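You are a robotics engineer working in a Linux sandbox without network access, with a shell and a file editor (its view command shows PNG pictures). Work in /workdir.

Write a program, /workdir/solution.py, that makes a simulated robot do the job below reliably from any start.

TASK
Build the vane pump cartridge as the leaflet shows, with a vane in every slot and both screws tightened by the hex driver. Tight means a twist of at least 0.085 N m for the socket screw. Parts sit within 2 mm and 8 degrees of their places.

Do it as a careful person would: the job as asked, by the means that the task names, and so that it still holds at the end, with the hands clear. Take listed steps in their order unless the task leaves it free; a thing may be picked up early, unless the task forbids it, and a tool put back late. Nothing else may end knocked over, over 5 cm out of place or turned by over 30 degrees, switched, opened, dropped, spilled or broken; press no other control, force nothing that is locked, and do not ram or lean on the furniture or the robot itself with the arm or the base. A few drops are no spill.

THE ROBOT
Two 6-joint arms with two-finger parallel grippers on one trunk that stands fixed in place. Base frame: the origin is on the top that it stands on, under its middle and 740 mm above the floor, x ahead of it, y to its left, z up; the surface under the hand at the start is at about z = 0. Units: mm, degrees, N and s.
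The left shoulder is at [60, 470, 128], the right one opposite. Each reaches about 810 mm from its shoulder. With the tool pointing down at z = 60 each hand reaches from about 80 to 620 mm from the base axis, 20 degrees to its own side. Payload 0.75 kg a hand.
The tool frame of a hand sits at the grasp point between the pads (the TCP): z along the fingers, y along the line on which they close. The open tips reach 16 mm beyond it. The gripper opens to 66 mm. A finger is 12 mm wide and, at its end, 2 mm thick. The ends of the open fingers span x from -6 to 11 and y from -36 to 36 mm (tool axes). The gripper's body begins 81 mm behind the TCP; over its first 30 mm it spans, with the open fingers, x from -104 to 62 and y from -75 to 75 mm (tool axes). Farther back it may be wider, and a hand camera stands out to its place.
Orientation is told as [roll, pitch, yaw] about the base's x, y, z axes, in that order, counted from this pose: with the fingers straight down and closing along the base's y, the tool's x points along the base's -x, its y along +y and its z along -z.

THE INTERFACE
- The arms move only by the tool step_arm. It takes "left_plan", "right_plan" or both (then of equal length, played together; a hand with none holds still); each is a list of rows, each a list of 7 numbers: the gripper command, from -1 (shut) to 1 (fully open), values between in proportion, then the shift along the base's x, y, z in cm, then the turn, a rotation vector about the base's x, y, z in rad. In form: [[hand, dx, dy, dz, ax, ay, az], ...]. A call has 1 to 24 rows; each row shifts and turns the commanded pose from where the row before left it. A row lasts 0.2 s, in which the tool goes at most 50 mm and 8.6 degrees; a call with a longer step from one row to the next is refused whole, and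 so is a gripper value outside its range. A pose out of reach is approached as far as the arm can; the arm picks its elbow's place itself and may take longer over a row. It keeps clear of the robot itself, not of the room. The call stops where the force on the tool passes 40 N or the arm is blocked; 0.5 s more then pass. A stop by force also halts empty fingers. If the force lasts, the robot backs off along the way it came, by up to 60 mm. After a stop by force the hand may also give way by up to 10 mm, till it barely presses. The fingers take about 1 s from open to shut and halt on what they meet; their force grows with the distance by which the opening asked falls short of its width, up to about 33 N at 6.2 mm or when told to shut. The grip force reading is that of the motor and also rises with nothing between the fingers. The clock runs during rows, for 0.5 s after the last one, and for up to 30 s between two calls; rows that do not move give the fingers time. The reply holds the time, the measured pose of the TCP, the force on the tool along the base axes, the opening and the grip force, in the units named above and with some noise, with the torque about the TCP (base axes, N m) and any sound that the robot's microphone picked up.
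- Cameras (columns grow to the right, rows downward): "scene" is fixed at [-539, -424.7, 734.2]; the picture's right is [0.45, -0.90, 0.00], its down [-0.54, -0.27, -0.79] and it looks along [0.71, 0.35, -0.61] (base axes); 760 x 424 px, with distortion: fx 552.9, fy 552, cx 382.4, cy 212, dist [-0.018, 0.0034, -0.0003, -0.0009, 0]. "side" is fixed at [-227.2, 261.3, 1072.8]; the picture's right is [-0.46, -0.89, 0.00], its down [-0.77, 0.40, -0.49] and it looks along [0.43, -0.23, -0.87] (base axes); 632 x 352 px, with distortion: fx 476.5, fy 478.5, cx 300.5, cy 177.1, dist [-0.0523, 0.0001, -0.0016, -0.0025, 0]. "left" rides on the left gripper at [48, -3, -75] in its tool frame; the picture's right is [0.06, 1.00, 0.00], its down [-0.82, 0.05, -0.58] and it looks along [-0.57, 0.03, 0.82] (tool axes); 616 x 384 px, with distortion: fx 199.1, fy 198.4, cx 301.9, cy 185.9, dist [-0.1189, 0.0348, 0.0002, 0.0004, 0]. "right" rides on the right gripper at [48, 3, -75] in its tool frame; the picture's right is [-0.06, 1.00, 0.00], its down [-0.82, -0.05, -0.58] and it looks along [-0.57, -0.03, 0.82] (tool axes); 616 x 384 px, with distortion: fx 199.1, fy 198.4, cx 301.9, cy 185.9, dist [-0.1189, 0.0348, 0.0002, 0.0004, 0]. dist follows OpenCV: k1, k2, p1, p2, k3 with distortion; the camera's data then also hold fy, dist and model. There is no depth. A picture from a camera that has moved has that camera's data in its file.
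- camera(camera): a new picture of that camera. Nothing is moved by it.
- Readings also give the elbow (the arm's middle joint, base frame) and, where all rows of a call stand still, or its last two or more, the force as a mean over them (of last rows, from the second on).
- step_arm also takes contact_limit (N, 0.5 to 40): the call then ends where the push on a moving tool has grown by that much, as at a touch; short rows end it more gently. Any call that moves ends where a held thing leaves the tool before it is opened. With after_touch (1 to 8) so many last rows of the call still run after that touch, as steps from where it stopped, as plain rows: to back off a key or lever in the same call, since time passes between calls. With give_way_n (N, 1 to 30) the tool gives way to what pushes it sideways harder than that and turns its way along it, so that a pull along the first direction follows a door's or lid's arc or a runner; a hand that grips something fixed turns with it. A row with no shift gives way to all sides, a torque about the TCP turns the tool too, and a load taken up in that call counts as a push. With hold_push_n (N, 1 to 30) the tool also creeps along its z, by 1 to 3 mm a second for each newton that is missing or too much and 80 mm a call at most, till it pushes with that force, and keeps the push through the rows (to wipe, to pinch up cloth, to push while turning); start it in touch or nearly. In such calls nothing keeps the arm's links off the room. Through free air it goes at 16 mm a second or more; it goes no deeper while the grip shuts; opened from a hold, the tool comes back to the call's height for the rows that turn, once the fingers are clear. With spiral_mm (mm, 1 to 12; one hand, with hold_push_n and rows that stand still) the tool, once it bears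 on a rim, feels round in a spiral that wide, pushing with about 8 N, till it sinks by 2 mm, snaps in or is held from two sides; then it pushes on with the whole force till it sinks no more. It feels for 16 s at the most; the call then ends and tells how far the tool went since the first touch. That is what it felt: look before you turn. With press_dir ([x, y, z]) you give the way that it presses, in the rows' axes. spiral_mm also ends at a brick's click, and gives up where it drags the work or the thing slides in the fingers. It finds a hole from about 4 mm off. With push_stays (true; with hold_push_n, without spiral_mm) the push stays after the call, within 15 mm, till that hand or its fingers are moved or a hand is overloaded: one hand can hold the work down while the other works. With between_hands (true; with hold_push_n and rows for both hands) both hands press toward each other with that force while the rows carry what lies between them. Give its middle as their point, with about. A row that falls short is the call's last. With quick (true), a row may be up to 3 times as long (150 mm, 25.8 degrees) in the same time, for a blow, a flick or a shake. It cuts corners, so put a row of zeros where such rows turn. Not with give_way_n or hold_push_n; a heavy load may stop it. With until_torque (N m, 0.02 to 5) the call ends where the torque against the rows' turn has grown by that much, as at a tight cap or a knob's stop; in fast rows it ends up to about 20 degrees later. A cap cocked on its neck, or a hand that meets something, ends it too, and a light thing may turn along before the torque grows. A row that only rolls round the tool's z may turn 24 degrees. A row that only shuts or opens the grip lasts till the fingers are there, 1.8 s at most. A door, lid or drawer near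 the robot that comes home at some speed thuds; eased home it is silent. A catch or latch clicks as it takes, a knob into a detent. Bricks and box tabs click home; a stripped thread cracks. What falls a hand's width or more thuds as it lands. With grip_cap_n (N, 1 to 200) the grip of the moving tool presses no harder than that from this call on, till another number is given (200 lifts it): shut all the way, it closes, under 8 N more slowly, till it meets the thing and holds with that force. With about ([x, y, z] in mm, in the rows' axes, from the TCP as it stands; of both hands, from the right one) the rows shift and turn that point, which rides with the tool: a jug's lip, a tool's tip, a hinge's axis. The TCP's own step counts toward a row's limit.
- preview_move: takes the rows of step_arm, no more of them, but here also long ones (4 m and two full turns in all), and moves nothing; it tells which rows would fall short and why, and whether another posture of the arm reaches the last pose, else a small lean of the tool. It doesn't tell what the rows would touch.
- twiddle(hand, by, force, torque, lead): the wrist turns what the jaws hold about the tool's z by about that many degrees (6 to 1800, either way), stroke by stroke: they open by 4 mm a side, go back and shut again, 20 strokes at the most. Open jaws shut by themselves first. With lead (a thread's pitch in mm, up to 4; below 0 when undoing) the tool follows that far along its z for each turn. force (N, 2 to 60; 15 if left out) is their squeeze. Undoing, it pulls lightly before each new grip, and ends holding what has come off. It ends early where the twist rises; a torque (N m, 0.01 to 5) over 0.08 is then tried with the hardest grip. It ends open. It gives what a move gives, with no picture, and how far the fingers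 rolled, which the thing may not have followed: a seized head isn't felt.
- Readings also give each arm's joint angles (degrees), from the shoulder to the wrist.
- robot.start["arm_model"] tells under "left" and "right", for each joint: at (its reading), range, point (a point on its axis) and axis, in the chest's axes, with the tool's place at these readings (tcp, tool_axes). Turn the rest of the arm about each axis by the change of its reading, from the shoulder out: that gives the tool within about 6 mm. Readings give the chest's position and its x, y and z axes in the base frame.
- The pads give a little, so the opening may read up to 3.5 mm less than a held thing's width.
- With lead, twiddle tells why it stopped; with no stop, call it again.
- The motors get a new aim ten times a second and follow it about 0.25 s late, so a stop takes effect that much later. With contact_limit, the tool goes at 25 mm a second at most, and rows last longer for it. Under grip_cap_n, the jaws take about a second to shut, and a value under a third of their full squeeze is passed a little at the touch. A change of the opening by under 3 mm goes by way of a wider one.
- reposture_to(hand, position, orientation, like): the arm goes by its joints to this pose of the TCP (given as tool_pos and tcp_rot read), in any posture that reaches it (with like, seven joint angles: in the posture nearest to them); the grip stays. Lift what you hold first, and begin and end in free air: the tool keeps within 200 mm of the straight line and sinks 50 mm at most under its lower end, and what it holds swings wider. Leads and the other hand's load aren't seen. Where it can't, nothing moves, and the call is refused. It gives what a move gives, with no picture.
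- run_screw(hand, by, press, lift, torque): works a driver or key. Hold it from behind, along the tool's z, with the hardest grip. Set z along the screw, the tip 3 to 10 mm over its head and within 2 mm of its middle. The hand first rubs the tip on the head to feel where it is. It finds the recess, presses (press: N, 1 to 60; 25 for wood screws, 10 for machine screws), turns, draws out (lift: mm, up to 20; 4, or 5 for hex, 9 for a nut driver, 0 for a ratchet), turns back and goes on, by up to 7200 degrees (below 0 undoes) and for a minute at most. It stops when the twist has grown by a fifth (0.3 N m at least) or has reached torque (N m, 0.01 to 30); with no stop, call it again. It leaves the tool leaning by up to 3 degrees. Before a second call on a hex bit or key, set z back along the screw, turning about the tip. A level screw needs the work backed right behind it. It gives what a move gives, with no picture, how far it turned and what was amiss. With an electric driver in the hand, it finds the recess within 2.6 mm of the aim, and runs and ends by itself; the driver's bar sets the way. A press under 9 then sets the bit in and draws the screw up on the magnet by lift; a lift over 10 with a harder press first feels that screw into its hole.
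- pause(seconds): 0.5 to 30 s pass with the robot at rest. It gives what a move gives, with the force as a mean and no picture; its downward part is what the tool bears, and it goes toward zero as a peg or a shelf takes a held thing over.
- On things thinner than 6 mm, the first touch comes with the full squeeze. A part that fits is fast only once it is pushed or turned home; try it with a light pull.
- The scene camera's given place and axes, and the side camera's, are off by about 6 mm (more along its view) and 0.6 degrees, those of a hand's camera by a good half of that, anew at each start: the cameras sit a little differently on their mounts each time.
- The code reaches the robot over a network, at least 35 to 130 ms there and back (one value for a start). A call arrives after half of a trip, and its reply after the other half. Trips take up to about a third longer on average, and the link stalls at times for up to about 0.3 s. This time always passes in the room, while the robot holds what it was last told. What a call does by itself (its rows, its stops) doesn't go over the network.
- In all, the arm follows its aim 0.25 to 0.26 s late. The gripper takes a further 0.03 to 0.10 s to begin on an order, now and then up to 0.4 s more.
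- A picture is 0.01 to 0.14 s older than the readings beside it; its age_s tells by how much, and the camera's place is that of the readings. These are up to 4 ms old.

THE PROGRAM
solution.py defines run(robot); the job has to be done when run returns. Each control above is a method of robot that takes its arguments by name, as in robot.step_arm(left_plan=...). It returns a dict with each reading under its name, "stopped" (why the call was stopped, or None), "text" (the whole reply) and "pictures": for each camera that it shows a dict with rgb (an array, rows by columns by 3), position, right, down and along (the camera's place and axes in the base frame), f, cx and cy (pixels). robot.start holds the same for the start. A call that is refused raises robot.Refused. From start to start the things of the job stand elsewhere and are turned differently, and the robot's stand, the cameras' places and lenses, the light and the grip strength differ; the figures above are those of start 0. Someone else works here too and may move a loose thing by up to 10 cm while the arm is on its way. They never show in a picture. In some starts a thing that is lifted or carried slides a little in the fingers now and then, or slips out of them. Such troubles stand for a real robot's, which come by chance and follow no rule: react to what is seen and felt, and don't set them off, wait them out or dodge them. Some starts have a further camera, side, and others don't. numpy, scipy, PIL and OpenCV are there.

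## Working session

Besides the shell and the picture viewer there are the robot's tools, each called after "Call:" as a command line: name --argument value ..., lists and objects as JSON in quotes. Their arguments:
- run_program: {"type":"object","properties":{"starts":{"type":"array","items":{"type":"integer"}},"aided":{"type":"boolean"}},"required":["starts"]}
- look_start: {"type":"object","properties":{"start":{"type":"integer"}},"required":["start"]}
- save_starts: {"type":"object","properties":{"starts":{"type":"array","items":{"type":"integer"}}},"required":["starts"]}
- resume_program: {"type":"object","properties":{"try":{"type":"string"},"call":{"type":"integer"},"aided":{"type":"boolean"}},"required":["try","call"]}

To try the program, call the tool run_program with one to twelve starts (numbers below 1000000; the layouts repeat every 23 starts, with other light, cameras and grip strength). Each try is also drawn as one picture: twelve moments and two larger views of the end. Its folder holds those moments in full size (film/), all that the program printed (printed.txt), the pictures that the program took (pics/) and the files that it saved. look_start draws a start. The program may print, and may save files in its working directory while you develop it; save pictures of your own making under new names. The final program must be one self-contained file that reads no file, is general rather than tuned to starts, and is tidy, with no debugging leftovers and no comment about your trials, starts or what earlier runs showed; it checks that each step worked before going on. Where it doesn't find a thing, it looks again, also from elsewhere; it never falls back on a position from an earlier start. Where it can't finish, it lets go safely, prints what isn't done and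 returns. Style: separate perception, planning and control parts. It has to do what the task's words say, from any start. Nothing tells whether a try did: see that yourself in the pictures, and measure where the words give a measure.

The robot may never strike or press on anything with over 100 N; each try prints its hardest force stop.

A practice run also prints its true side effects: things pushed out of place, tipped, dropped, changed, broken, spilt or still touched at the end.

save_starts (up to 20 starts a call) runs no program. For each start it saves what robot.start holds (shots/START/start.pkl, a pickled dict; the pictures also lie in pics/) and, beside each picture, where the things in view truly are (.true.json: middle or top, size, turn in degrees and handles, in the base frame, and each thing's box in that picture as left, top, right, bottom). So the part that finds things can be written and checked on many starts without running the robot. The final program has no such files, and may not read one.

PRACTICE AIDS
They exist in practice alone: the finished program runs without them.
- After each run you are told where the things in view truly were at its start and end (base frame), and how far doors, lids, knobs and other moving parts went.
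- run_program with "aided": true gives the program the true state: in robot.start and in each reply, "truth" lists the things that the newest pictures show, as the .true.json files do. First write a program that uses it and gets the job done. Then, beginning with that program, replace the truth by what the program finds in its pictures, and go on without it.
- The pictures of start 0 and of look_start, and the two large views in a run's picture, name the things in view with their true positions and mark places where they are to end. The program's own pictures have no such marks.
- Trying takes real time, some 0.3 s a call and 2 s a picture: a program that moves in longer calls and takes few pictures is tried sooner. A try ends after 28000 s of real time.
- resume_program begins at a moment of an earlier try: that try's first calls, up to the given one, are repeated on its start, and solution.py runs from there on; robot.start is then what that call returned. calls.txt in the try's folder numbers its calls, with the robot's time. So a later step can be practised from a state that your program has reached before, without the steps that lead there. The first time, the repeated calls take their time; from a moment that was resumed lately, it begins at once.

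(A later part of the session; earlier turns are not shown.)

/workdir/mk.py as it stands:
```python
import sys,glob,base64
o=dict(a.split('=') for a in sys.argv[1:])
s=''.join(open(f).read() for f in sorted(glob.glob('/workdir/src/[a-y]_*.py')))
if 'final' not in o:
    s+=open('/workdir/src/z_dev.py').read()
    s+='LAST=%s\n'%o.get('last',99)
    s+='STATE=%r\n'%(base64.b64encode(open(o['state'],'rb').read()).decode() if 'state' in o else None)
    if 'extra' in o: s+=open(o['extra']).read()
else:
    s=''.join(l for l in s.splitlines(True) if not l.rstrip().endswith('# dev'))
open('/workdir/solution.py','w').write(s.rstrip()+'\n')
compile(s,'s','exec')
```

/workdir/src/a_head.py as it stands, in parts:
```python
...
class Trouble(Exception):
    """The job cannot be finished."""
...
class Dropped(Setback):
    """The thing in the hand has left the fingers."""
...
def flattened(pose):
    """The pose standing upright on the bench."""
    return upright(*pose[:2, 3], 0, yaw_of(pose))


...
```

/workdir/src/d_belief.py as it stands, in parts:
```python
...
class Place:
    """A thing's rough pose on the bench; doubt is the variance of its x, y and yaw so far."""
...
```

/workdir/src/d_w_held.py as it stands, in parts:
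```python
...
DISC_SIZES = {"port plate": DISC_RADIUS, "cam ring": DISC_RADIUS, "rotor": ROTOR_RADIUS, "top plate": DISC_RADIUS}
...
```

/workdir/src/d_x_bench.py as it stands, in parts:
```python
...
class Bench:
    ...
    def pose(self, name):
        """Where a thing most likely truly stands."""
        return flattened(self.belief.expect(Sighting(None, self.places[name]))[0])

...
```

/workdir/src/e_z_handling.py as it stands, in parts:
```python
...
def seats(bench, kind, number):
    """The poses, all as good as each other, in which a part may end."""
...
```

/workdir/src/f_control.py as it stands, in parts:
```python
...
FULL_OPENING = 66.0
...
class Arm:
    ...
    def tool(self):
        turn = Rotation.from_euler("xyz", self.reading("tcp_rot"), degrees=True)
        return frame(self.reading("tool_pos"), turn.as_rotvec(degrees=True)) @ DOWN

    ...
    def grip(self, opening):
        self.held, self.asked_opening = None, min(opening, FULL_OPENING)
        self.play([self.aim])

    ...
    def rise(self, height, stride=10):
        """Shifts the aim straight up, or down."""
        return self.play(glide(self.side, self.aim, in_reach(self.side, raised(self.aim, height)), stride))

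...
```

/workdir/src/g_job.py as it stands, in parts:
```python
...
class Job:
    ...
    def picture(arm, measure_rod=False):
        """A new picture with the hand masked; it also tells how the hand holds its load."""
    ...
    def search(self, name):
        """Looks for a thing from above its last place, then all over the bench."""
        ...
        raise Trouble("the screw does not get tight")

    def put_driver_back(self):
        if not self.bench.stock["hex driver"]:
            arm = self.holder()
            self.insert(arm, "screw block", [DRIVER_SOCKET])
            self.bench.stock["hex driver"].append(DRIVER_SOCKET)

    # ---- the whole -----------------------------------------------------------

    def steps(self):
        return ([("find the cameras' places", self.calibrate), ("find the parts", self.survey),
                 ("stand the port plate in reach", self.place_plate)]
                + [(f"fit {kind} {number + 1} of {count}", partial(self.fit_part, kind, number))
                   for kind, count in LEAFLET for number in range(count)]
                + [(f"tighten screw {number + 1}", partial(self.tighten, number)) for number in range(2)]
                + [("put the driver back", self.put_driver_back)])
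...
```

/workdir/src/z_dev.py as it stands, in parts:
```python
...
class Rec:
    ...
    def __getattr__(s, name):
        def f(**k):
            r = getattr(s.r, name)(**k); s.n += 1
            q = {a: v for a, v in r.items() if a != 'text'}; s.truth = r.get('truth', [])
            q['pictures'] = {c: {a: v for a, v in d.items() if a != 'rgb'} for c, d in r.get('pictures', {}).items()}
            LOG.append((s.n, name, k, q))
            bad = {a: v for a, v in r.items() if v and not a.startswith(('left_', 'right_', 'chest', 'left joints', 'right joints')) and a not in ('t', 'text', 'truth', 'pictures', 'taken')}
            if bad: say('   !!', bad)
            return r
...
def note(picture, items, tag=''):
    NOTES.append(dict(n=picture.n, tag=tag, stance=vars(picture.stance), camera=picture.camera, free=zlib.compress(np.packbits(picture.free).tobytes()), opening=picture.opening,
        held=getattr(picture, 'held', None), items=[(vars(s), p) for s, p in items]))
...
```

Call:
run_program --starts '[2]' --aided true

```text
start 2: the program ran to its end; ended at 207 s after 110 calls; force stops 0; side effects: none; picture: runs/022_start2/film.png
truly, at the start (base frame, mm): port plate middle [257.0, 170.0, 16.0], turned 148.0 degrees; cam ring middle [252.0, 19.0, 10.0], turned -116.0 degrees; slotted rotor middle [25.0, 221.0, 10.0], turned -138.0 degrees; top plate middle [179.0, 336.0, 12.0], turned -100.0 degrees; vane middle [45.0, -189.0, 14.0], turned 9.0 degrees; vane middle [51.0, -223.0, 14.0], turned 9.0 degrees; vane middle [56.0, -257.0, 14.0], turned 9.0 degrees; vane middle [61.0, -290.0, 14.0], turned 9.0 degrees; vane middle [67.0, -324.0, 14.0], turned 9.0 degrees; vane middle [87.0, -183.0, 14.0], turned 9.0 degrees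; vane middle [92.0, -216.0, 14.0], turned 9.0 degrees; vane middle [98.0, -250.0, 14.0], turned 9.0 degrees; vane middle [103.0, -284.0, 14.0], turned 9.0 degrees; vane middle [108.0, -317.0, 14.0], turned 9.0 degrees; locating pin middle [287.0, -132.0, 24.0], turned -119.0 degrees; locating pin middle [269.0, -166.0, 24.0], turned -119.0 degrees
truly, at the end (base frame, mm): port plate middle [146.0, 12.0, 16.0], turned -129.0 degrees; cam ring middle [252.0, 19.0, 10.0], turned -116.0 degrees; slotted rotor middle [23.0, 209.0, 10.0], turned -138.0 degrees; top plate middle [179.0, 336.0, 12.0], turned -100.0 degrees; vane middle [45.0, -189.0, 14.0], turned 9.0 degrees; vane middle [51.0, -223.0, 14.0], turned 9.0 degrees; vane middle [56.0, -257.0, 14.0], turned 9.0 degrees; vane middle [61.0, -290.0, 14.0], turned 9.0 degrees; vane middle [67.0, -324.0, 14.0], turned 9.0 degrees; vane middle [87.0, -183.0, 14.0], turned 9.0 degrees; vane middle [92.0, -216.0, 14.0], turned 9.0 degrees; vane middle [98.0, -250.0, 14.0], turned 9.0 degrees; vane middle [103.0, -284.0, 14.0], turned 9.0 degrees; vane middle [108.0, -317.0, 14.0], turned 9.0 degrees; locating pin middle [149.0, -22.0, 24.0], turned -29.0 degrees; locating pin middle [142.0, 46.0, 24.0], turned -129.0 degrees
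FAILED 5 fit rotor 1 of 1 110 Trouble('the rotor was dropped')
real 175 cpu 52
```

```bash
cd /workdir; cut -c1-170 runs/022_start2/said.txt | grep -v "settled" | head -90
```

```text
   0 == step 0 find the cameras' places t 0.0
  12 == step 1 find the parts t 15.2
  29   find screw block 0.81 (321, 348, array([ 219.22, -210.71,   -4.15]), -123.60209273378783)
  29   look screw block 241 288 [24.31 -6.48 -0.79 -1.05 -1.08  3.35] [18.44 14.88  8.05  2.06  2.14  3.32]
  29   look screw block 139 170 [-4.41 -5.69 -3.25 -0.08  0.61 -0.03] [5.76 6.31 2.54 0.71 0.64 0.41]
  29   look screw block 189 199 [-1.86 -0.64  0.25  0.33 -0.3   0.06] [3.68 3.91 2.32 0.65 0.55 0.42]
  29   find vane block 0.82 (239, 240, array([  80.66, -253.71,    0.48]), 97.09160378978133)
  29   look vane block 132 133 [-0.36 -0.19  0.91 -0.07  0.15  0.09] [0.47 0.66 1.07 0.31 0.34 0.27]
  29   find port plate 0.75 (250, 285, array([249.11, 166.02,  -5.83]), 144.06347979932013)
  29   look port plate 241 293 [-22.67   6.14  -2.7    0.14   0.84   0.36] [9.17 5.96 3.73 0.71 0.73 0.59]
  29   look port plate 168 199 [ 9.99 -5.9  -0.36 -0.07  0.05  0.09] [4.8  4.99 1.98 0.56 0.49 0.67]
  29   look port plate 225 266 [ 5.23  6.2   0.19  0.55 -0.26  1.13] [8.62 6.89 4.28 0.66 0.5  1.9 ]
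  29   find cam ring 0.75 (269, 310, array([243.43,  15.65,  -5.98]), 59.99328174119427)
  29   look cam ring 255 308 [-8.51 -4.04 -1.23  0.06  0.42 -0.69] [3.15 2.95 1.29 0.44 0.39 0.61]
  29   look cam ring 145 169 [ 2.6   2.16 -0.63 -0.17 -0.31  0.47] [3.65 2.95 1.04 0.32 0.3  0.83]
  29   look cam ring 193 230 [-0.57 -1.58 -1.13 -0.32  0.48  0.54] [2.22 1.99 1.25 0.34 0.37 0.6 ]
  29   find rotor 0.78 (194, 202, array([  7.77, 231.57,  -5.55]), 1.9887517168198499)
  29   look rotor 126 130 [ 4.88  1.27 -3.11 -0.07 -0.59 -0.  ] [1.47 1.48 1.13 0.29 0.31 0.48]
  29   find top plate 0.73 (236, 277, array([164.82, 335.7 ,  -2.34]), 76.0731254618588)
  29   look top plate 170 223 [ 0.25  3.59 -0.84  0.42 -0.11 -0.01] [2.81 1.99 0.83 0.3  0.31 0.51]
  29 == step 2 stand the port plate in reach t 35.7
  29  spot [256.02 171.06] [145.  20.]
  29  TAKE port plate left 2
  33   look port plate 209 250 [ 3.5  -2.6   3.81 -0.88  1.33  0.24] [2.58 3.04 2.08 0.74 0.63 0.97]
  37   gripped 15.1 33.0 [-0.14  0.1  -1.54 -0.11  0.17  0.16]
  44    lowered 45 16.8 27.8 [0.4, -1.2, 17.4]
  48   look port plate 257 281 [ 1.91 -5.98  2.29 -0.15 -0.99 -0.3 ] [6.87 6.95 2.28 0.79 0.69 6.02]
  48 == step 3 fit pin 1 of 2 t 97.9
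  48  TAKE pin right 6
  53   look screw block 210 242 [-1.6   1.12  0.07  0.14  0.29  0.1 ] [2.83 3.06 1.95 0.74 0.67 0.86]
  59   gripped 6.5 33.0 [-0.19 -0.6  -1.26 -0.14  0.13 -0.09]
  60  INSERT pin 3
  63   look port plate 225 253 [-1.01 -0.34  0.58  0.34  0.46  0.97] [3.19 3.42 2.19 0.67 0.59 0.98]
  71    lowered 15.4 15.0 15.3 [1.0, -2.7, 6.6]
  75   look port plate 271 287 [ 0.41  0.11 -0.39  0.3   0.01 -0.15] [1.61 1.7  0.77 0.34 0.34 2.01]
  75 == step 4 fit pin 2 of 2 t 146.2
  75  TAKE pin right 1
  78   look screw block 139 145 [-1.12 -0.7  -0.34  0.1  -0.25 -0.08] [2.43 2.5  1.07 0.45 0.42 1.69]
  81   gripped 6.5 32.8 [-0.07 -0.04 -1.75  0.01 -0.3  -0.13]
  82  INSERT pin 4
  85   look port plate 192 230 [-1.32 -0.42  0.39  0.24 -0.35  0.11] [2.26 2.52 1.96 0.53 0.42 0.83]
  94    lowered 13.1 12.9 16.0 [1.7, 2.3, 7.5]
  98   look port plate 258 300 [-0.05  0.16 -0.25  0.26 -0.55  0.04] [1.58 1.62 0.61 0.3  0.3  2.02]
  98 == step 5 fit rotor 1 of 1 t 180.7
  98  TAKE rotor left 3
 103   look rotor 182 199 [ 3.59 -3.28  0.31 -0.32  0.91 -0.53] [1.96 3.13 1.51 0.63 0.44 0.89]
 106    UNSETTLED 3 [-0.69 -1.42 -0.08 -0.17  0.   -0.23]
 108   gripped 45.7 33.1 [-0.26  0.96 -0.51 -0.15  0.06 -0.25]
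 109  INSERT rotor 2
 110    !! {'stopped': 'stopped in row 8 (left hand): the held thing left the tool; the commanded pose is now the measured one', 'stopped in row 8 (left hand)': 'the held
 110   DROPPED rotor
 110 Traceback (most recent call last):
  File "solution.py", line 1703, in persist
    return step()
  File "solution.py", line 1618, in fit_part
    self.bench.built[kind].append(self.insert(arm, "port plate", options))
                                  ~~~~~~~~~~~^^^^^^^^^^^^^^^^^^^^^^^^^^^^
  File "solution.py", line 1562, in insert
    self.travel(arm, self.goal(arm, target, above(26, handling.aside)))
    ~~~~~~~~~~~^^^^^^^^^^^^^^^^^^^^^^^^^^^^^^^^^^^^^^^^^^^^^^^^^^^^^^^^
  File "solution.py", line 1476, in travel
    arm.follow([raised(pose, sag) for pose in Planner(self.bench).way(arm.side, arm.tool, goal, arm.body)])
    ~~~~~~~~~~^^^^^^^^^^^^^^^^^^^^^^^^^^^^^^^^^^^^^^^^^^^^^^^^^^^^^^^^^^^^^^^^^^^^^^^^^^^^^^^^^^^^^^^^^^^^^
  File "solution.py", line 1311, in follow
    if not self.play(aims[1:]):
           ~~~~~~~~~^^^^^^^^^^
  File "solution.py", line 1297, in play
    return all(self._send([self._advance(aim) for aim in aims[first:first + MOST_ROWS]])
               for first in range(0, len(aims), MOST_ROWS))
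  File "solution.py", line 1297, in <genexpr>
    return all(self._send([self._advance(aim) for aim in aims[first:first + MOST_ROWS]])
               ~~~~~~~~~~^^^^^^^^^^^^^^^^^^^^^^^^^^^^^^^^^^^^^^^^^^^^^^^^^^^^^^^^^^^^^^^
  File "solution.py", line 1281, in _send
    raise Dropped(lost.name)
<run_path>.Dropped: rotor

During handling of the above exception, another exception occurred:

Traceback (most recent call last):
  File "solution.py", line 1763, in run
    job.persist(f)
    ~~~~~~~~~~~^^^
  File "solution.py", line 1706, in persist
    raise Trouble(f"the {dropped} was dropped")
<run_path>.Trouble: the rotor was dropped
```

```bash
cd /workdir && python3 - <<'E'
p='/workdir/src/g_job.py';s=open(p).read()
s=s.replace('''                raise Trouble(f"the {dropped} was dropped")
''','''                self.recover(*dropped.args)
''')
s=s.replace('''    # ---- the whole ---''','''    def recover(self, kind, pose):
        """Finds a part again that has left the fingers at about this pose."""
        for arm in self.arms.values():
            if arm.asked_opening < FULL_OPENING:
                arm.rise(max(0, 110 - arm.tool[2, 3]))
                arm.grip(FULL_OPENING)
                note(self.picture(arm), [], 'dropped')  # dev
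        if kind not in DISC_SIZES:
            if kind in self.bench.built: self.bench.built[kind].append(seats(self.bench, kind, len(self.bench.built[kind]))[0]); return  # dev
            raise Trouble(f"the {kind} was dropped")
        self.bench.places[kind] = Place(flattened(pose), np.square([15.0, 15.0, 6.0]))
        self.search(kind)

    # ---- the whole ---''')
open(p,'w').write(s)
p='/workdir/src/f_control.py';s=open(p).read()
s=s.replace("raise Dropped(lost.name)","raise Dropped(lost.name, self.tool @ lost.pose)")
open(p,'w').write(s)
p='/workdir/src/z_dev.py';s=open(p).read()
s=s.replace("'left joints', 'right joints')","'left joints', 'right joints', 'stopped ')")
open(p,'w').write(s)
E
python3 mk.py
```

```text
(no output)
```

Call:
run_program --starts '[0,1,2,3,4,5,6,7,8,9,10,11]' --aided true

```text
start 0: the program ran to its end; ended at 709 s after 428 calls; force stops 4, the hardest at 41 N; side effects: wv top is still touched; picture: runs/023_start0/film.png
truly, at the start (base frame, mm): port plate middle [130.0, 37.0, 16.0], turned -100.0 degrees; cam ring middle [246.0, -66.0, 10.0], turned -98.0 degrees; slotted rotor middle [79.0, 187.0, 10.0], turned -2.0 degrees; top plate middle [181.0, 172.0, 12.0], turned -164.0 degrees; vane middle [86.0, -96.0, 14.0], turned -35.0 degrees; vane middle [67.0, -124.0, 14.0], turned -35.0 degrees; vane middle [47.0, -151.0, 14.0], turned -35.0 degrees; vane middle [27.0, -179.0, 14.0], turned -35.0 degrees; vane middle [8.0, -207.0, 14.0], turned -35.0 degrees; vane middle [120.0, -120.0, 14.0], turned -35.0 degrees; vane middle [101.0, -148.0, 14.0], turned -35.0 degrees; vane middle [81.0, -176.0, 14.0], turned -35.0 degrees; vane middle [62.0, -203.0, 14.0], turned -35.0 degrees; vane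 middle [42.0, -231.0, 14.0], turned -35.0 degrees; locating pin middle [213.0, -179.0, 24.0], turned -87.0 degrees; locating pin middle [215.0, -217.0, 24.0], turned -87.0 degrees
truly, at the end (base frame, mm): port plate middle [128.0, 30.0, 16.0], turned -127.0 degrees; cam ring middle [128.0, 30.0, 24.0], turned 52.0 degrees; slotted rotor middle [128.0, 30.0, 24.0], turned -18.0 degrees; top plate middle [254.0, 81.0, 236.0], turned -127.0 degrees; locating pin middle [94.0, 140.0, 4.0], turned -66.0 degrees; locating pin middle [133.0, -4.0, 24.0], turned 136.0 degrees; socket screw middle [216.0, -256.0, 25.0], turned -87.0 degrees; socket screw middle [218.0, -294.0, 25.0], turned -87.0 degrees; leaflet middle [463.0, 1.0, 133.0], turned -98.0 degrees; vane block middle [62.0, -176.0, 5.0], turned -125.0 degrees; screw block middle [217.0, -265.0, 17.0], turned -87.0 degrees; hex driver middle [221.0, -350.0, 71.0], turned -87.0 degrees
FAILED 17 fit top plate 1 of 1 428 Trouble('too many setbacks')
real 861 cpu 66

start 1: the program ran to its end; ended at 546 s after 347 calls; force stops 1, the hardest at 40 N; side effects: wv vane8 is still touched; picture: runs/023_start1/film.png
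truly, at the start (base frame, mm): port plate middle [176.0, 24.0, 16.0], turned -167.0 degrees; cam ring middle [224.0, -116.0, 10.0], turned 35.0 degrees; slotted rotor middle [250.0, -302.0, 10.0], turned -20.0 degrees; top plate middle [-3.0, -184.0, 12.0], turned 131.0 degrees; vane middle [162.0, 167.0, 14.0], turned 150.0 degrees; vane middle [179.0, 197.0, 14.0], turned 150.0 degrees; vane middle [196.0, 226.0, 14.0], turned 150.0 degrees; vane middle [213.0, 256.0, 14.0], turned 150.0 degrees; vane middle [230.0, 285.0, 14.0], turned 150.0 degrees; vane middle [126.0, 188.0, 14.0], turned 150.0 degrees; vane middle [143.0, 218.0, 14.0], turned 150.0 degrees; vane middle [160.0, 247.0, 14.0], turned 150.0 degrees; vane middle [177.0, 277.0, 14.0], turned 150.0 degrees; vane middle [194.0, 306.0, 14.0], turned 150.0 degrees; locating pin middle [28.0, 150.0, 24.0], turned 93.0 degrees; locating pin middle [26.0, 188.0, 24.0], turned 93.0 degrees
truly, at the end (base frame, mm): port plate middle [177.0, 23.0, 16.0], turned -167.0 degrees; cam ring middle [176.0, 23.0, 24.0], turned 13.0 degrees; slotted rotor middle [177.0, 23.0, 24.0], turned -26.0 degrees; top plate middle [-3.0, -184.0, 12.0], turned 131.0 degrees; vane middle [158.0, 20.0, 24.0], turned 11.0 degrees; vane middle [164.0, 10.0, 24.0], turned -133.0 degrees; vane middle [174.0, 4.0, 24.0], turned 83.0 degrees; vane middle [186.0, 7.0, 24.0], turned 119.0 degrees; vane middle [195.0, 15.0, 24.0], turned 155.0 degrees; vane middle [195.0, 27.0, 24.0], turned -170.0 degrees; vane middle [189.0, 36.0, 24.0], turned -133.0 degrees; vane middle [179.0, 41.0, 24.0], turned -99.0 degrees; vane middle [186.0, 139.0, 191.0], turned 132.0 degrees; vane middle [193.0, 309.0, 14.0], turned 150.0 degrees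; locating pin middle [159.0, -6.0, 24.0], turned -22.0 degrees; locating pin middle [194.0, 52.0, 24.0], turned -110.0 degrees
FAILED 15 fit vane 9 of 10 347 Trouble('too many setbacks')
real 751 cpu 65

start 2: the program ran to its end; ended at 527 s after 317 calls; force stops 0; side effects: none; picture: runs/023_start2/film.png
truly, at the start (base frame, mm): port plate middle [257.0, 170.0, 16.0], turned 148.0 degrees; cam ring middle [252.0, 19.0, 10.0], turned -116.0 degrees; slotted rotor middle [25.0, 221.0, 10.0], turned -138.0 degrees; top plate middle [179.0, 336.0, 12.0], turned -100.0 degrees; vane middle [45.0, -189.0, 14.0], turned 9.0 degrees; vane middle [51.0, -223.0, 14.0], turned 9.0 degrees; vane middle [56.0, -257.0, 14.0], turned 9.0 degrees; vane middle [61.0, -290.0, 14.0], turned 9.0 degrees; vane middle [67.0, -324.0, 14.0], turned 9.0 degrees; vane middle [87.0, -183.0, 14.0], turned 9.0 degrees; vane middle [92.0, -216.0, 14.0], turned 9.0 degrees; vane middle [98.0, -250.0, 14.0], turned 9.0 degrees; vane middle [103.0, -284.0, 14.0], turned 9.0 degrees; vane middle [108.0, -317.0, 14.0], turned 9.0 degrees; locating pin middle [287.0, -132.0, 24.0], turned -119.0 degrees; locating pin middle [269.0, -166.0, 24.0], turned -119.0 degrees
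truly, at the end (base frame, mm): port plate middle [146.0, 14.0, 16.0], turned -130.0 degrees; cam ring middle [145.0, 13.0, 24.0], turned -129.0 degrees; slotted rotor middle [146.0, 14.0, 24.0], turned -163.0 degrees; top plate middle [179.0, 336.0, 12.0], turned -100.0 degrees; vane middle [46.0, -193.0, 14.0], turned 8.0 degrees; vane middle [51.0, -227.0, 14.0], turned 8.0 degrees; vane middle [56.0, -260.0, 14.0], turned 8.0 degrees; vane middle [60.0, -294.0, 14.0], turned 8.0 degrees; vane middle [65.0, -327.0, 14.0], turned 8.0 degrees; vane middle [126.0, 8.0, 24.0], turned -164.0 degrees; vane middle [128.0, 20.0, 24.0], turned -22.0 degrees; vane middle [136.0, 29.0, 24.0], turned -56.0 degrees; vane middle [146.0, 33.0, 24.0], turned -95.0 degrees; vane middle [158.0, 29.0, 24.0], turned -128.0 degrees; locating pin middle [142.0, 47.0, 24.0], turned -171.0 degrees; locating pin middle [149.0, -20.0, 24.0], turned 71.0 degrees
FAILED 12 fit vane 6 of 10 317 Trouble('too many setbacks')
real 669 cpu 53

start 3: the program ran to its end; ended at 638 s after 411 calls; force stops 4, the hardest at 40 N; side effects: none; picture: runs/023_start3/film.png
truly, at the start (base frame, mm): port plate middle [153.0, 18.0, 16.0], turned -175.0 degrees; cam ring middle [210.0, -319.0, 10.0], turned -101.0 degrees; slotted rotor middle [126.0, -149.0, 10.0], turned 80.0 degrees; top plate middle [64.0, -310.0, 12.0], turned 56.0 degrees; vane middle [211.0, 203.0, 14.0], turned -168.0 degrees; vane middle [204.0, 236.0, 14.0], turned -168.0 degrees; vane middle [197.0, 269.0, 14.0], turned -168.0 degrees; vane middle [190.0, 303.0, 14.0], turned -168.0 degrees; vane middle [183.0, 336.0, 14.0], turned -168.0 degrees; vane middle [170.0, 194.0, 14.0], turned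 -168.0 degrees; vane middle [163.0, 227.0, 14.0], turned -168.0 degrees; vane middle [156.0, 261.0, 14.0], turned -168.0 degrees; vane middle [149.0, 294.0, 14.0], turned -168.0 degrees; vane middle [142.0, 327.0, 14.0], turned -168.0 degrees; locating pin middle [-22.0, 132.0, 24.0], turned 66.0 degrees; locating pin middle [-7.0, 166.0, 24.0], turned 66.0 degrees
truly, at the end (base frame, mm): port plate middle [151.0, 14.0, 16.0], turned -178.0 degrees; cam ring middle [151.0, 14.0, 24.0], turned -178.0 degrees; slotted rotor middle [151.0, 14.0, 24.0], turned 72.0 degrees; top plate middle [64.0, -310.0, 12.0], turned 56.0 degrees; vane middle [170.0, 14.0, 24.0], turned -179.0 degrees; vane middle [167.0, 26.0, 24.0], turned -143.0 degrees; vane middle [157.0, 32.0, 24.0], turned -107.0 degrees; vane middle [145.0, 32.0, 24.0], turned 109.0 degrees; vane middle [135.0, 25.0, 24.0], turned 144.0 degrees; vane middle [133.0, 14.0, 24.0], turned 180.0 degrees; vane middle [136.0, 4.0, 24.0], turned 36.0 degrees; vane middle [145.0, -3.0, 24.0], turned 72.0 degrees; vane middle [157.0, -3.0, 24.0], turned 109.0 degrees; vane middle [138.0, 336.0, 14.0], turned -168.0 degrees; locating pin middle [174.0, 39.0, 24.0], turned 49.0 degrees; locating pin middle [128.0, -11.0, 24.0], turned -79.0 degrees
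FAILED 16 fit vane 10 of 10 411 Trouble('too many setbacks')
real 831 cpu 59

start 4: the program ran to its end; ended at 700 s after 431 calls; force stops 4, the hardest at 51 N; side effects: wv top is still touched; picture: runs/023_start4/film.png
truly, at the start (base frame, mm): port plate middle [116.0, 28.0, 16.0], turned -19.0 degrees; cam ring middle [270.0, 189.0, 10.0], turned -176.0 degrees; slotted rotor middle [120.0, 275.0, 10.0], turned -79.0 degrees; top plate middle [-5.0, 235.0, 12.0], turned -87.0 degrees; vane middle [5.0, -159.0, 14.0], turned 23.0 degrees; vane middle [18.0, -191.0, 14.0], turned 23.0 degrees; vane middle [31.0, -222.0, 14.0], turned 23.0 degrees; vane middle [44.0, -253.0, 14.0], turned 23.0 degrees; vane middle [57.0, -285.0, 14.0], turned 23.0 degrees; vane middle [43.0, -143.0, 14.0], turned 23.0 degrees; vane middle [57.0, -175.0, 14.0], turned 23.0 degrees; vane middle [70.0, -206.0, 14.0], turned 23.0 degrees; vane middle [83.0, -237.0, 14.0], turned 23.0 degrees; vane middle [96.0, -269.0, 14.0], turned 23.0 degrees; locating pin middle [187.0, -86.0, 24.0], turned -83.0 degrees; locating pin middle [192.0, -123.0, 24.0], turned -83.0 degrees
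truly, at the end (base frame, mm): port plate middle [121.0, 25.0, 16.0], turned 53.0 degrees; cam ring middle [121.0, 25.0, 24.0], turned 53.0 degrees; slotted rotor middle [121.0, 25.0, 24.0], turned -84.0 degrees; top plate middle [244.0, 82.0, 236.0], turned -120.0 degrees; locating pin middle [116.0, 59.0, 24.0], turned -7.0 degrees; locating pin middle [125.0, -9.0, 24.0], turned 131.0 degrees; socket screw middle [196.0, -162.0, 25.0], turned -83.0 degrees; socket screw middle [201.0, -200.0, 25.0], turned -83.0 degrees; leaflet middle [445.0, 155.0, 133.0], turned -88.0 degrees; hex driver middle [208.0, -255.0, 71.0], turned -83.0 degrees; screw block middle [197.0, -171.0, 17.0], turned -83.0 degrees; vane block middle [52.0, -222.0, 5.0], turned -68.0 degrees
FAILED 17 fit top plate 1 of 1 431 Trouble('too many setbacks')
real 897 cpu 65

start 5: the program ran to its end; ended at 606 s after 389 calls; force stops 4, the hardest at 40 N; side effects: wv top is still touched; picture: runs/023_start5/film.png
truly, at the start (base frame, mm): port plate middle [210.0, -118.0, 16.0], turned -84.0 degrees; cam ring middle [12.0, 118.0, 10.0], turned -31.0 degrees; slotted rotor middle [202.0, -2.0, 10.0], turned -125.0 degrees; top plate middle [207.0, 102.0, 12.0], turned 72.0 degrees; vane middle [39.0, -153.0, 14.0], turned 4.0 degrees; vane middle [42.0, -187.0, 14.0], turned 4.0 degrees; vane middle [44.0, -221.0, 14.0], turned 4.0 degrees; vane middle [47.0, -254.0, 14.0], turned 4.0 degrees; vane middle [49.0, -288.0, 14.0], turned 4.0 degrees; vane middle [84.0, -184.0, 14.0], turned 4.0 degrees; vane middle [86.0, -217.0, 14.0], turned 4.0 degrees; vane middle [89.0, -251.0, 14.0], turned 4.0 degrees; vane middle [91.0, -285.0, 14.0], turned 4.0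 degrees; locating pin middle [260.0, -227.0, 24.0], turned -109.0 degrees; locating pin middle [248.0, -262.0, 24.0], turned -109.0 degrees; socket screw middle [235.0, -298.0, 25.0], turned -109.0 degrees
truly, at the end (base frame, mm): port plate middle [140.0, -60.0, 16.0], turned -132.0 degrees; cam ring middle [141.0, -60.0, 24.0], turned 48.0 degrees; slotted rotor middle [141.0, -60.0, 24.0], turned -167.0 degrees; top plate middle [122.0, -88.0, 56.0], turned 62.0 degrees; locating pin middle [138.0, -26.0, 24.0], turned -73.0 degrees; locating pin middle [142.0, -94.0, 24.0], turned 109.0 degrees; socket screw middle [235.0, -299.0, 25.0], turned -109.0 degrees; socket screw middle [222.0, -335.0, 25.0], turned -109.0 degrees; hex driver middle [203.0, -388.0, 71.0], turned -109.0 degrees; vane block middle [65.0, -226.0, 5.0], turned -86.0 degrees; screw block middle [232.0, -307.0, 17.0], turned -109.0 degrees; leaflet middle [444.0, -127.0, 133.0], turned -96.0 degrees; lid middle [550.0, -550.0, 153.0], turned -85.0 degrees; penetrating oil can middle [550.0, -550.0, 81.0], turned -85.0 degrees
FAILED 17 fit top plate 1 of 1 389 Trouble('too many setbacks')
real 781 cpu 56

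start 6: the program ran to its end; ended at 625 s after 403 calls; force stops 2, the hardest at 40 N; side effects: none; picture: runs/023_start6/film.png
truly, at the start (base frame, mm): port plate middle [215.0, -20.0, 16.0], turned -52.0 degrees; cam ring middle [35.0, 131.0, 10.0], turned 38.0 degrees; slotted rotor middle [179.0, 178.0, 10.0], turned -90.0 degrees; top plate middle [153.0, 327.0, 12.0], turned -25.0 degrees; vane middle [55.0, -150.0, 14.0], turned 11.0 degrees; vane middle [61.0, -184.0, 14.0], turned 11.0 degrees; vane middle [68.0, -217.0, 14.0], turned 11.0 degrees; vane middle [75.0, -250.0, 14.0], turned 11.0 degrees; vane middle [81.0, -284.0, 14.0], turned 11.0 degrees; vane middle [96.0, -142.0, 14.0], turned 11.0 degrees; vane middle [102.0, -175.0, 14.0], turned 11.0 degrees; vane middle [109.0, -209.0, 14.0], turned 11.0 degrees; vane middle [116.0, -242.0, 14.0], turned 11.0 degrees; vane middle [122.0, -275.0, 14.0], turned 11.0 degrees; locating pin middle [188.0, -174.0, 24.0], turned -64.0 degrees; locating pin middle [205.0, -208.0, 24.0], turned -64.0 degrees
truly, at the end (base frame, mm): port plate middle [216.0, -20.0, 16.0], turned -138.0 degrees; cam ring middle [216.0, -20.0, 24.0], turned 42.0 degrees; slotted rotor middle [216.0, -20.0, 24.0], turned -101.0 degrees; top plate middle [153.0, 327.0, 12.0], turned -25.0 degrees; vane middle [235.0, -17.0, 24.0], turned 6.0 degrees; vane middle [232.0, -29.0, 24.0], turned -29.0 degrees; vane middle [224.0, -37.0, 24.0], turned -65.0 degrees; vane middle [201.0, -33.0, 24.0], turned 43.0 degrees; vane middle [197.0, -22.0, 24.0], turned 7.0 degrees; vane middle [200.0, -11.0, 24.0], turned -29.0 degrees; vane middle [208.0, -3.0, 24.0], turned 115.0 degrees; vane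 middle [219.0, 0.0, 24.0], turned 79.0 degrees; vane middle [230.0, -6.0, 24.0], turned 43.0 degrees; locating pin middle [218.0, 14.0, 24.0], turned -18.0 degrees; locating pin middle [214.0, -54.0, 24.0], turned 160.0 degrees; socket screw middle [221.0, -244.0, 25.0], turned -64.0 degrees
FAILED 17 fit top plate 1 of 1 403 Trouble('too many setbacks')
real 797 cpu 62

start 7: the program ran to its end; ended at 654 s after 408 calls; force stops 4, the hardest at 45 N; side effects: wv top is still touched; picture: runs/023_start7/film.png
truly, at the start (base frame, mm): port plate middle [139.0, 10.0, 16.0], turned -98.0 degrees; cam ring middle [-13.0, 269.0, 10.0], turned 130.0 degrees; slotted rotor middle [188.0, 347.0, 10.0], turned -176.0 degrees; top plate middle [126.0, 154.0, 12.0], turned -109.0 degrees; vane middle [55.0, -152.0, 14.0], turned 20.0 degrees; vane middle [66.0, -184.0, 14.0], turned 20.0 degrees; vane middle [77.0, -216.0, 14.0], turned 20.0 degrees; vane middle [89.0, -248.0, 14.0], turned 20.0 degrees; vane middle [100.0, -280.0, 14.0], turned 20.0 degrees; vane middle [94.0, -138.0, 14.0], turned 20.0 degrees; vane middle [106.0, -170.0, 14.0], turned 20.0 degrees; vane middle [117.0, -202.0, 14.0], turned 20.0 degrees; vane middle [128.0, -234.0, 14.0], turned 20.0 degrees; vane middle [140.0, -266.0, 14.0], turned 20.0 degrees; locating pin middle [278.0, -82.0, 24.0], turned -105.0 degrees; locating pin middle [268.0, -118.0, 24.0], turned -105.0 degrees
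truly, at the end (base frame, mm): port plate middle [139.0, 11.0, 16.0], turned -98.0 degrees; cam ring middle [139.0, 11.0, 24.0], turned 83.0 degrees; slotted rotor middle [139.0, 11.0, 24.0], turned -169.0 degrees; top plate middle [269.0, 80.0, 247.0], turned -106.0 degrees; locating pin middle [118.0, 38.0, 24.0], turned -130.0 degrees; socket screw middle [257.0, -156.0, 25.0], turned -105.0 degrees; socket screw middle [247.0, -193.0, 25.0], turned -105.0 degrees; hex driver middle [233.0, -247.0, 71.0], turned -105.0 degrees; screw block middle [255.0, -165.0, 17.0], turned -105.0 degrees; leaflet middle [497.0, 33.0, 133.0], turned -87.0 degrees; vane block middle [98.0, -217.0, 5.0], turned -70.0 degrees
FAILED 17 fit top plate 1 of 1 408 Trouble('too many setbacks')
real 830 cpu 65

start 8: the program ran to its end; ended at 645 s after 402 calls; force stops 4, the hardest at 40 N; side effects: wv top is still touched; picture: runs/023_start8/film.png
truly, at the start (base frame, mm): port plate middle [177.0, -11.0, 16.0], turned -153.0 degrees; cam ring middle [85.0, 239.0, 10.0], turned 137.0 degrees; slotted rotor middle [18.0, 103.0, 10.0], turned -123.0 degrees; top plate middle [323.0, 213.0, 12.0], turned -174.0 degrees; vane middle [45.0, -112.0, 14.0], turned -2.0 degrees; vane middle [44.0, -146.0, 14.0], turned -2.0 degrees; vane middle [43.0, -180.0, 14.0], turned -2.0 degrees; vane middle [43.0, -214.0, 14.0], turned -2.0 degrees; vane middle [42.0, -248.0, 14.0], turned -2.0 degrees; vane middle [87.0, -113.0, 14.0], turned -2.0 degrees; vane middle [86.0, -147.0, 14.0], turned -2.0 degrees; vane middle [85.0, -181.0, 14.0], turned -2.0 degrees; vane middle [84.0, -215.0, 14.0], turned -2.0 degrees; vane middle [84.0, -249.0, 14.0],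 turned -2.0 degrees; locating pin middle [217.0, -207.0, 24.0], turned -106.0 degrees; locating pin middle [207.0, -244.0, 24.0], turned -106.0 degrees
truly, at the end (base frame, mm): port plate middle [177.0, -10.0, 16.0], turned -154.0 degrees; cam ring middle [177.0, -11.0, 24.0], turned -154.0 degrees; slotted rotor middle [177.0, -10.0, 24.0], turned -119.0 degrees; top plate middle [219.0, 108.0, 225.0], turned -134.0 degrees; locating pin middle [188.0, 22.0, 24.0], turned -115.0 degrees; locating pin middle [166.0, -43.0, 24.0], turned 46.0 degrees; socket screw middle [196.0, -281.0, 25.0], turned -106.0 degrees; socket screw middle [186.0, -317.0, 25.0], turned -106.0 degrees; vane block middle [64.0, -190.0, 5.0], turned -92.0 degrees; leaflet middle [446.0, -151.0, 133.0], turned -94.0 degrees; screw block middle [194.0, -289.0, 17.0], turned -106.0 degrees; hex driver middle [171.0, -371.0, 71.0], turned -106.0 degrees
FAILED 17 fit top plate 1 of 1 402 Trouble('too many setbacks')
real 858 cpu 68

start 9: the program ran to its end; ended at 641 s after 403 calls; force stops 3, the hardest at 41 N; side effects: wv top is still touched; picture: runs/023_start9/film.png
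truly, at the start (base frame, mm): port plate middle [188.0, 38.0, 16.0], turned -110.0 degrees; cam ring middle [67.0, 154.0, 10.0], turned 100.0 degrees; slotted rotor middle [53.0, 299.0, 10.0], turned 133.0 degrees; top plate middle [251.0, 213.0, 12.0], turned -175.0 degrees; vane middle [64.0, -78.0, 14.0], turned 3.0 degrees; vane middle [66.0, -112.0, 14.0], turned 3.0 degrees; vane middle [67.0, -146.0, 14.0], turned 3.0 degrees; vane middle [69.0, -180.0, 14.0], turned 3.0 degrees; vane middle [71.0, -214.0, 14.0], turned 3.0 degrees; vane middle [106.0, -76.0, 14.0], turned 3.0 degrees; vane middle [108.0, -110.0, 14.0], turned 3.0 degrees; vane middle [109.0, -144.0, 14.0], turned 3.0 degrees; vane middle [111.0, -178.0, 14.0], turned 3.0 degrees; vane middle [113.0, -212.0, 14.0], turned 3.0 degrees; locating pin middle [229.0, -73.0, 24.0], turned -79.0 degrees; locating pin middle [237.0, -111.0, 24.0], turned -79.0 degrees
truly, at the end (base frame, mm): port plate middle [187.0, 14.0, 16.0], turned -134.0 degrees; cam ring middle [187.0, 15.0, 24.0], turned 46.0 degrees; slotted rotor middle [187.0, 15.0, 24.0], turned 119.0 degrees; top plate middle [293.0, 55.0, 236.0], turned -129.0 degrees; locating pin middle [188.0, -20.0, 24.0], turned 122.0 degrees; socket screw middle [244.0, -149.0, 25.0], turned -79.0 degrees; socket screw middle [252.0, -186.0, 25.0], turned -79.0 degrees; leaflet middle [466.0, 62.0, 133.0], turned -74.0 degrees; hex driver middle [263.0, -241.0, 71.0], turned -79.0 degrees; screw block middle [246.0, -157.0, 17.0], turned -79.0 degrees; vane block middle [88.0, -154.0, 5.0], turned -88.0 degrees
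FAILED 17 fit top plate 1 of 1 403 Trouble('too many setbacks')
real 837 cpu 68

start 10: the program ran to its end; ended at 645 s after 387 calls; force stops 4, the hardest at 47 N; side effects: wv top is still touched; picture: runs/023_start10/film.png
truly, at the start (base frame, mm): port plate middle [115.0, 34.0, 16.0], turned 6.0 degrees; cam ring middle [108.0, 177.0, 10.0], turned -120.0 degrees; slotted rotor middle [54.0, 319.0, 10.0], turned -17.0 degrees; top plate middle [248.0, 144.0, 12.0], turned 164.0 degrees; vane middle [52.0, -127.0, 14.0], turned 24.0 degrees; vane middle [66.0, -158.0, 14.0], turned 24.0 degrees; vane middle [80.0, -189.0, 14.0], turned 24.0 degrees; vane middle [93.0, -220.0, 14.0], turned 24.0 degrees; vane middle [107.0, -251.0, 14.0], turned 24.0 degrees; vane middle [90.0, -110.0, 14.0], turned 24.0 degrees; vane middle [104.0, -141.0, 14.0], turned 24.0 degrees; vane middle [118.0, -172.0, 14.0], turned 24.0 degrees; vane middle [132.0, -203.0, 14.0], turned 24.0 degrees; vane middle [146.0, -234.0, 14.0], turned 24.0 degrees; locating pin middle [226.0, -68.0, 24.0], turned -86.0 degrees; locating pin middle [229.0, -105.0, 24.0], turned -86.0 degrees
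truly, at the end (base frame, mm): port plate middle [117.0, 29.0, 16.0], turned 53.0 degrees; cam ring middle [117.0, 29.0, 24.0], turned -127.0 degrees; slotted rotor middle [117.0, 29.0, 24.0], turned -21.0 degrees; top plate middle [252.0, 129.0, 258.0], turned -120.0 degrees; locating pin middle [112.0, 63.0, 24.0], turned 18.0 degrees; locating pin middle [122.0, -4.0, 24.0], turned 134.0 degrees; socket screw middle [232.0, -144.0, 25.0], turned -86.0 degrees; socket screw middle [234.0, -182.0, 25.0], turned -86.0 degrees; hex driver middle [238.0, -238.0, 71.0], turned -86.0 degrees; screw block middle [232.0, -153.0, 17.0], turned -86.0 degrees; vane block middle [99.0, -192.0, 5.0], turned -66.0 degrees; leaflet middle [477.0, 43.0, 133.0], turned -95.0 degrees
FAILED 17 fit top plate 1 of 1 387 Trouble('too many setbacks')
real 841 cpu 69

start 11: the program ran to its end; ended at 985 s after 565 calls; force stops 0; side effects: wv top is still touched; picture: runs/023_start11/film.png
truly, at the start (base frame, mm): port plate middle [231.0, -75.0, 16.0], turned 120.0 degrees; cam ring middle [49.0, -142.0, 10.0], turned -86.0 degrees; slotted rotor middle [310.0, -232.0, 10.0], turned -106.0 degrees; top plate middle [132.0, -279.0, 12.0], turned -62.0 degrees; vane middle [282.0, 142.0, 14.0], turned -167.0 degrees; vane middle [274.0, 175.0, 14.0], turned -167.0 degrees; vane middle [267.0, 209.0, 14.0], turned -167.0 degrees; vane middle [259.0, 242.0, 14.0], turned -167.0 degrees; vane middle [252.0, 275.0, 14.0], turned -167.0 degrees; vane middle [241.0, 133.0, 14.0], turned -167.0 degrees; vane middle [234.0, 166.0, 14.0], turned -167.0 degrees; vane middle [226.0, 199.0, 14.0], turned -167.0 degrees; vane middle [218.0, 232.0, 14.0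], turned -167.0 degrees; vane middle [211.0, 265.0, 14.0], turned -167.0 degrees; locating pin middle [100.0, 87.0, 24.0], turned 124.0 degrees; locating pin middle [78.0, 119.0, 24.0], turned 124.0 degrees
truly, at the end (base frame, mm): port plate middle [206.0, -5.0, 16.0], turned 78.0 degrees; cam ring middle [207.0, -5.0, 24.0], turned -102.0 degrees; slotted rotor middle [206.0, -5.0, 24.0], turned -103.0 degrees; top plate middle [148.0, -8.0, 209.0], turned -1.0 degrees; vane middle [211.0, 15.0, 24.0], turned -103.0 degrees; vane middle [199.0, 13.0, 24.0], turned -67.0 degrees; vane middle [191.0, 5.0, 24.0], turned 149.0 degrees; vane middle [188.0, -6.0, 24.0], turned -175.0 degrees; vane middle [202.0, -24.0, 24.0], turned -103.0 degrees; vane middle [214.0, -21.0, 24.0], turned -67.0 degrees; vane middle [222.0, -14.0, 24.0], turned 149.0 degrees; vane middle [225.0, -3.0, 24.0], turned -175.0 degrees; vane middle [221.0, 8.0, 24.0], turned -139.0 degrees; locating pin middle [189.0, 24.0, 24.0], turned -162.0 degrees; locating pin middle [225.0, -34.0, 24.0], turned 119.0 degrees; socket screw middle [57.0, 152.0, 25.0], turned 125.0 degrees
FAILED 17 fit top plate 1 of 1 565 Trouble('too many setbacks')
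real 1171 cpu 107
```

```bash
cd /workdir; cat > dev/ev.sh <<'E'
for d in $(ls -d runs/$1_start* | sort -V); do echo "## ${d##*start}"; grep -E "== step|!!|SETBACK|LOST|DROPPED|MISSED|Error" $d/said.txt | awk '/== step/{s=$0;next}{if(s)print s;s="";print}' | sed -e "s/{'stopped': 'stopped in//; s/; the commanded.*//; s/  */ /g; s/== step//" | grep -v "was stopped" | cut -c1-${2:-90} | tr '\n' ';' ; echo; done
E
bash dev/ev.sh 023 | cut -c1-900
```

```text
## 0
 121  6 fit cam ring 1 of 1 t 223.7; 144 MISSED cam ring; 388  17 fit top plate 1 of 1 t 631.9; 402 LOST port plate; 424 !! row 16 (right hand): the force on the tool passed its limit at 40 N (the readings ; 425 !! row 5 (left hand): the force on the tool passed its limit at 41 N (the readings ar; 426 !! row 5 (left hand): the force on the tool passed its limit at 40 N (the readings ar; 427 !! row 5 (left hand): the force on the tool passed its limit at 40 N (the readings ar; 428 !! {'left hand out of reach, approached as far as the arm can': 'row 4 (row 4: the ar;
## 1
 237  12 fit vane 6 of 10 t 382.1; 253 MISSED vane; 310  15 fit vane 9 of 10 t 482.4; 321 LOST port plate; 343 !! row 14 (right hand): the force on the tool passed its limit at 40 N (the readings ; 344 !! {'left hand out of reach, approached as far as the arm can': 'row 2 (row 2: the ar; 345 !! {'left hand out of reach, approached as far as the arm can': 'row 1 (row 1: the ar; 346 !! {'left hand out of reach, approached as far as the arm can': 'row 1 (row 1: the ar; 347 !! {'left hand out of reach, approached as far as the arm can': 'row 1 (row 1: the ar;
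## 2
 311  12 fit vane 6 of 10 t 512.8; 312 !! {'right hand out of reach, approached as far as the arm can': "row 18 (row 18: the; 313 !! {'right hand out of reach, approached as far as the arm can': "row 7 (row 7: the a; 314 !! {'right hand out of reach, approached as far as the arm can': "row 7 (row 7: the a; 315 !! {'right hand out of reach, approached as far as the arm can': "row 6 (row 6: the a; 316 !! {'right hand out of reach, approached as far as the arm can': "row 7 (row 7: the a; 317 !! {'right hand out of reach, approached as far as the arm can': "row 6 (row 6: the a;
## 3
 98  6 fit cam ring 1 of 1 t 177.3; 107 !! row 15 (right hand): the held thing left the tool; 107 DROPPED ('cam ring', array([[ 0.96, -0.29, 0.03, 205.2 ],; 129 !! row 3 (right hand): the force on the tool passed its limit at 40 N (the readings a; 130 !! {'stops so far': '1, the hardest at 40 N'}; 132 !! {'stops so far': '1, the hardest at 40 N'}; 133 !! {'stops so far': '1, the hardest at 40 N'}; 134 !! {'stops so far': '1, the hardest at 40 N'}; 135 !! {'stops so far': '1, the hardest at 40 N'}; 136 !! {'stops so far': '1, the hardest at 40 N'}; 137 !! {'stops so far': '1, the hardest at 40 N'}; 138 !! {'stops so far': '1, the hardest at 40 N'}; 138 MISSED cam ring; 140 !! {'stops so far': '1, the hardest at 40 N'}; 141 !! {'stops so far': '1, the hardest at 40 N'}; 143 !! row 3 (right hand): the force on the tool passed its limit at 40 N (the readings a; 144 !! {'stops so far': '2, th
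## 4
 391  17 fit top plate 1 of 1 t 624.2; 405 LOST port plate; 427 !! row 14 (left hand): the force on the tool passed its limit at 51 N (the readings a; 428 !! row 5 (left hand): the force on the tool passed its limit at 48 N (the readings ar; 429 !! row 5 (left hand): the force on the tool passed its limit at 51 N (the readings ar; 430 !! row 5 (right hand): the force on the tool passed its limit at 40 N (the readings a; 431 !! {'left hand out of reach, approached as far as the arm can': 'row 7 (row 7: the ar;
## 5
 321  15 fit vane 9 of 10 t 496.2; 333 LOST port plate; 340 SETBACK the port plate has been moved; 375  17 fit top plate 1 of 1 t 578.1; 384 !! {'left hand out of reach, approached as far as the arm can': 'row 13 (row 13: the ; 385 !! row 3 (left hand): the force on the tool passed its limit at 40 N (the readings ar; 386 !! row 3 (left hand): the force on the tool passed its limit at 40 N (the readings ar; 387 !! {'left hand out of reach, approached as far as the arm can': 'row 6 (row 6: the ar; 388 !! row 3 (left hand): the force on the tool passed its limit at 40 N (the readings ar; 389 !! row 3 (left hand): the force on the tool passed its limit at 40 N (the readings ar;
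## 6
 90  5 fit rotor 1 of 1 t 159.4; 94 LOST rotor; 122  6 fit cam ring 1 of 1 t 214.5; 133 !! row 3 (left hand): the force on the tool passed its limit at 40 N (the readings ar; 134 !! row 3 (left hand): the force on the tool passed its limit at 40 N (the readings ar; 136 !! {'stops so far': '2, the hardest at 40 N'}; 137 !! {'stops so far': '2, the hardest at 40 N'}; 139 !! {'stops so far': '2, the hardest at 40 N'}; 140 !! {'stops so far': '2, the hardest at 40 N'}; 141 !! {'stops so far': '2, the hardest at 40 N'}; 142 !! {'stops so far': '2, the hardest at 40 N'}; 143 !! {'stops so far': '2, the hardest at 40 N'}; 144 !! {'stops so far': '2, the hardest at 40 N'}; 145 !! {'stops so far': '2, the hardest at 40 N'}; 147 !! {'stops so far': '2, the hardest at 40 N'}; 148 !! {'stops so far': '2, the hardest at 40 N'}; 149 !! {'stops so far': '2, the hardest at 40 N'}; 150  7 fit vane 1 of 1
## 7
 366  17 fit top plate 1 of 1 t 575.6; 382 LOST port plate; 404 !! row 16 (left hand): the force on the tool passed its limit at 45 N (the readings a; 405 !! row 5 (left hand): the force on the tool passed its limit at 40 N (the readings ar; 406 !! row 5 (left hand): the force on the tool passed its limit at 40 N (the readings ar; 407 !! row 5 (left hand): the force on the tool passed its limit at 40 N (the readings ar; 408 !! {'left hand out of reach, approached as far as the arm can': 'row 4 (row 4: the ar;
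## 8
 105  6 fit cam ring 1 of 1 t 189.0; 114 !! row 3 (left hand): the force on the tool passed its limit at 40 N (the readings ar; 116 !! row 3 (left hand): the force on the tool passed its limit at 40 N (the readings ar; 117 !! {'stops so far': '2, the hardest at 40 N'}; 119 !! {'stops so far': '2, the hardest at 40 N'}; 120 !! {'stops so far': '2, the hardest at 40 N'}; 121 !! {'stops so far': '2, the hardest at 40 N'}; 122 !! {'stops so far': '2, the hardest at 40 N'}; 123 !! {'stops so far': '2, the hardest at 40 N'}; 124 !! {'stops so far': '2, the hardest at 40 N'}; 125 !! {'stops so far': '2, the hardest at 40 N'}; 126 MISSED cam ring; 128 !! {'stops so far': '2, the hardest at 40 N'}; 129 !! {'stops so far': '2, the hardest at 40 N'}; 131 !! row 3 (left hand): the force on the tool passed its limit at 40 N (the readings ar; 132 !! {'stops so far': '3, the hardest at 40 N'}; 134 !! {
## 9
 361  17 fit top plate 1 of 1 t 563.1; 377 LOST port plate; 399 !! row 16 (right hand): the force on the tool passed its limit at 40 N (the readings ; 400 !! row 6 (left hand): the force on the tool passed its limit at 41 N (the readings ar; 401 !! row 6 (left hand): the force on the tool passed its limit at 40 N (the readings ar; 402 !! {'left hand out of reach, approached as far as the arm can': 'row 4 (row 4: the ar; 403 !! {'left hand out of reach, approached as far as the arm can': 'row 1 (row 1: the ar;
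## 10
 345  17 fit top plate 1 of 1 t 564.7; 361 LOST port plate; 383 !! row 13 (left hand): the force on the tool passed its limit at 47 N (the readings a; 384 !! row 6 (right hand): the force on the tool passed its limit at 40 N (the readings a; 385 !! row 5 (left hand): the force on the tool passed its limit at 40 N (the readings ar; 386 !! row 5 (left hand): the force on the tool passed its limit at 40 N (the readings ar; 387 !! {'left hand out of reach, approached as far as the arm can': 'row 4 (row 4: the ar;
## 11
 124  6 fit cam ring 1 of 1 t 226.8; 127 SETBACK the cam ring has been moved; 353  16 fit vane 10 of 10 t 579.1; 368 MISSED vane; 385  17 fit top plate 1 of 1 t 625.0; 403 LOST port plate; 431 LOST port plate; 459 LOST port plate; 487 LOST port plate; 515 LOST port plate; 543 LOST port plate;
```

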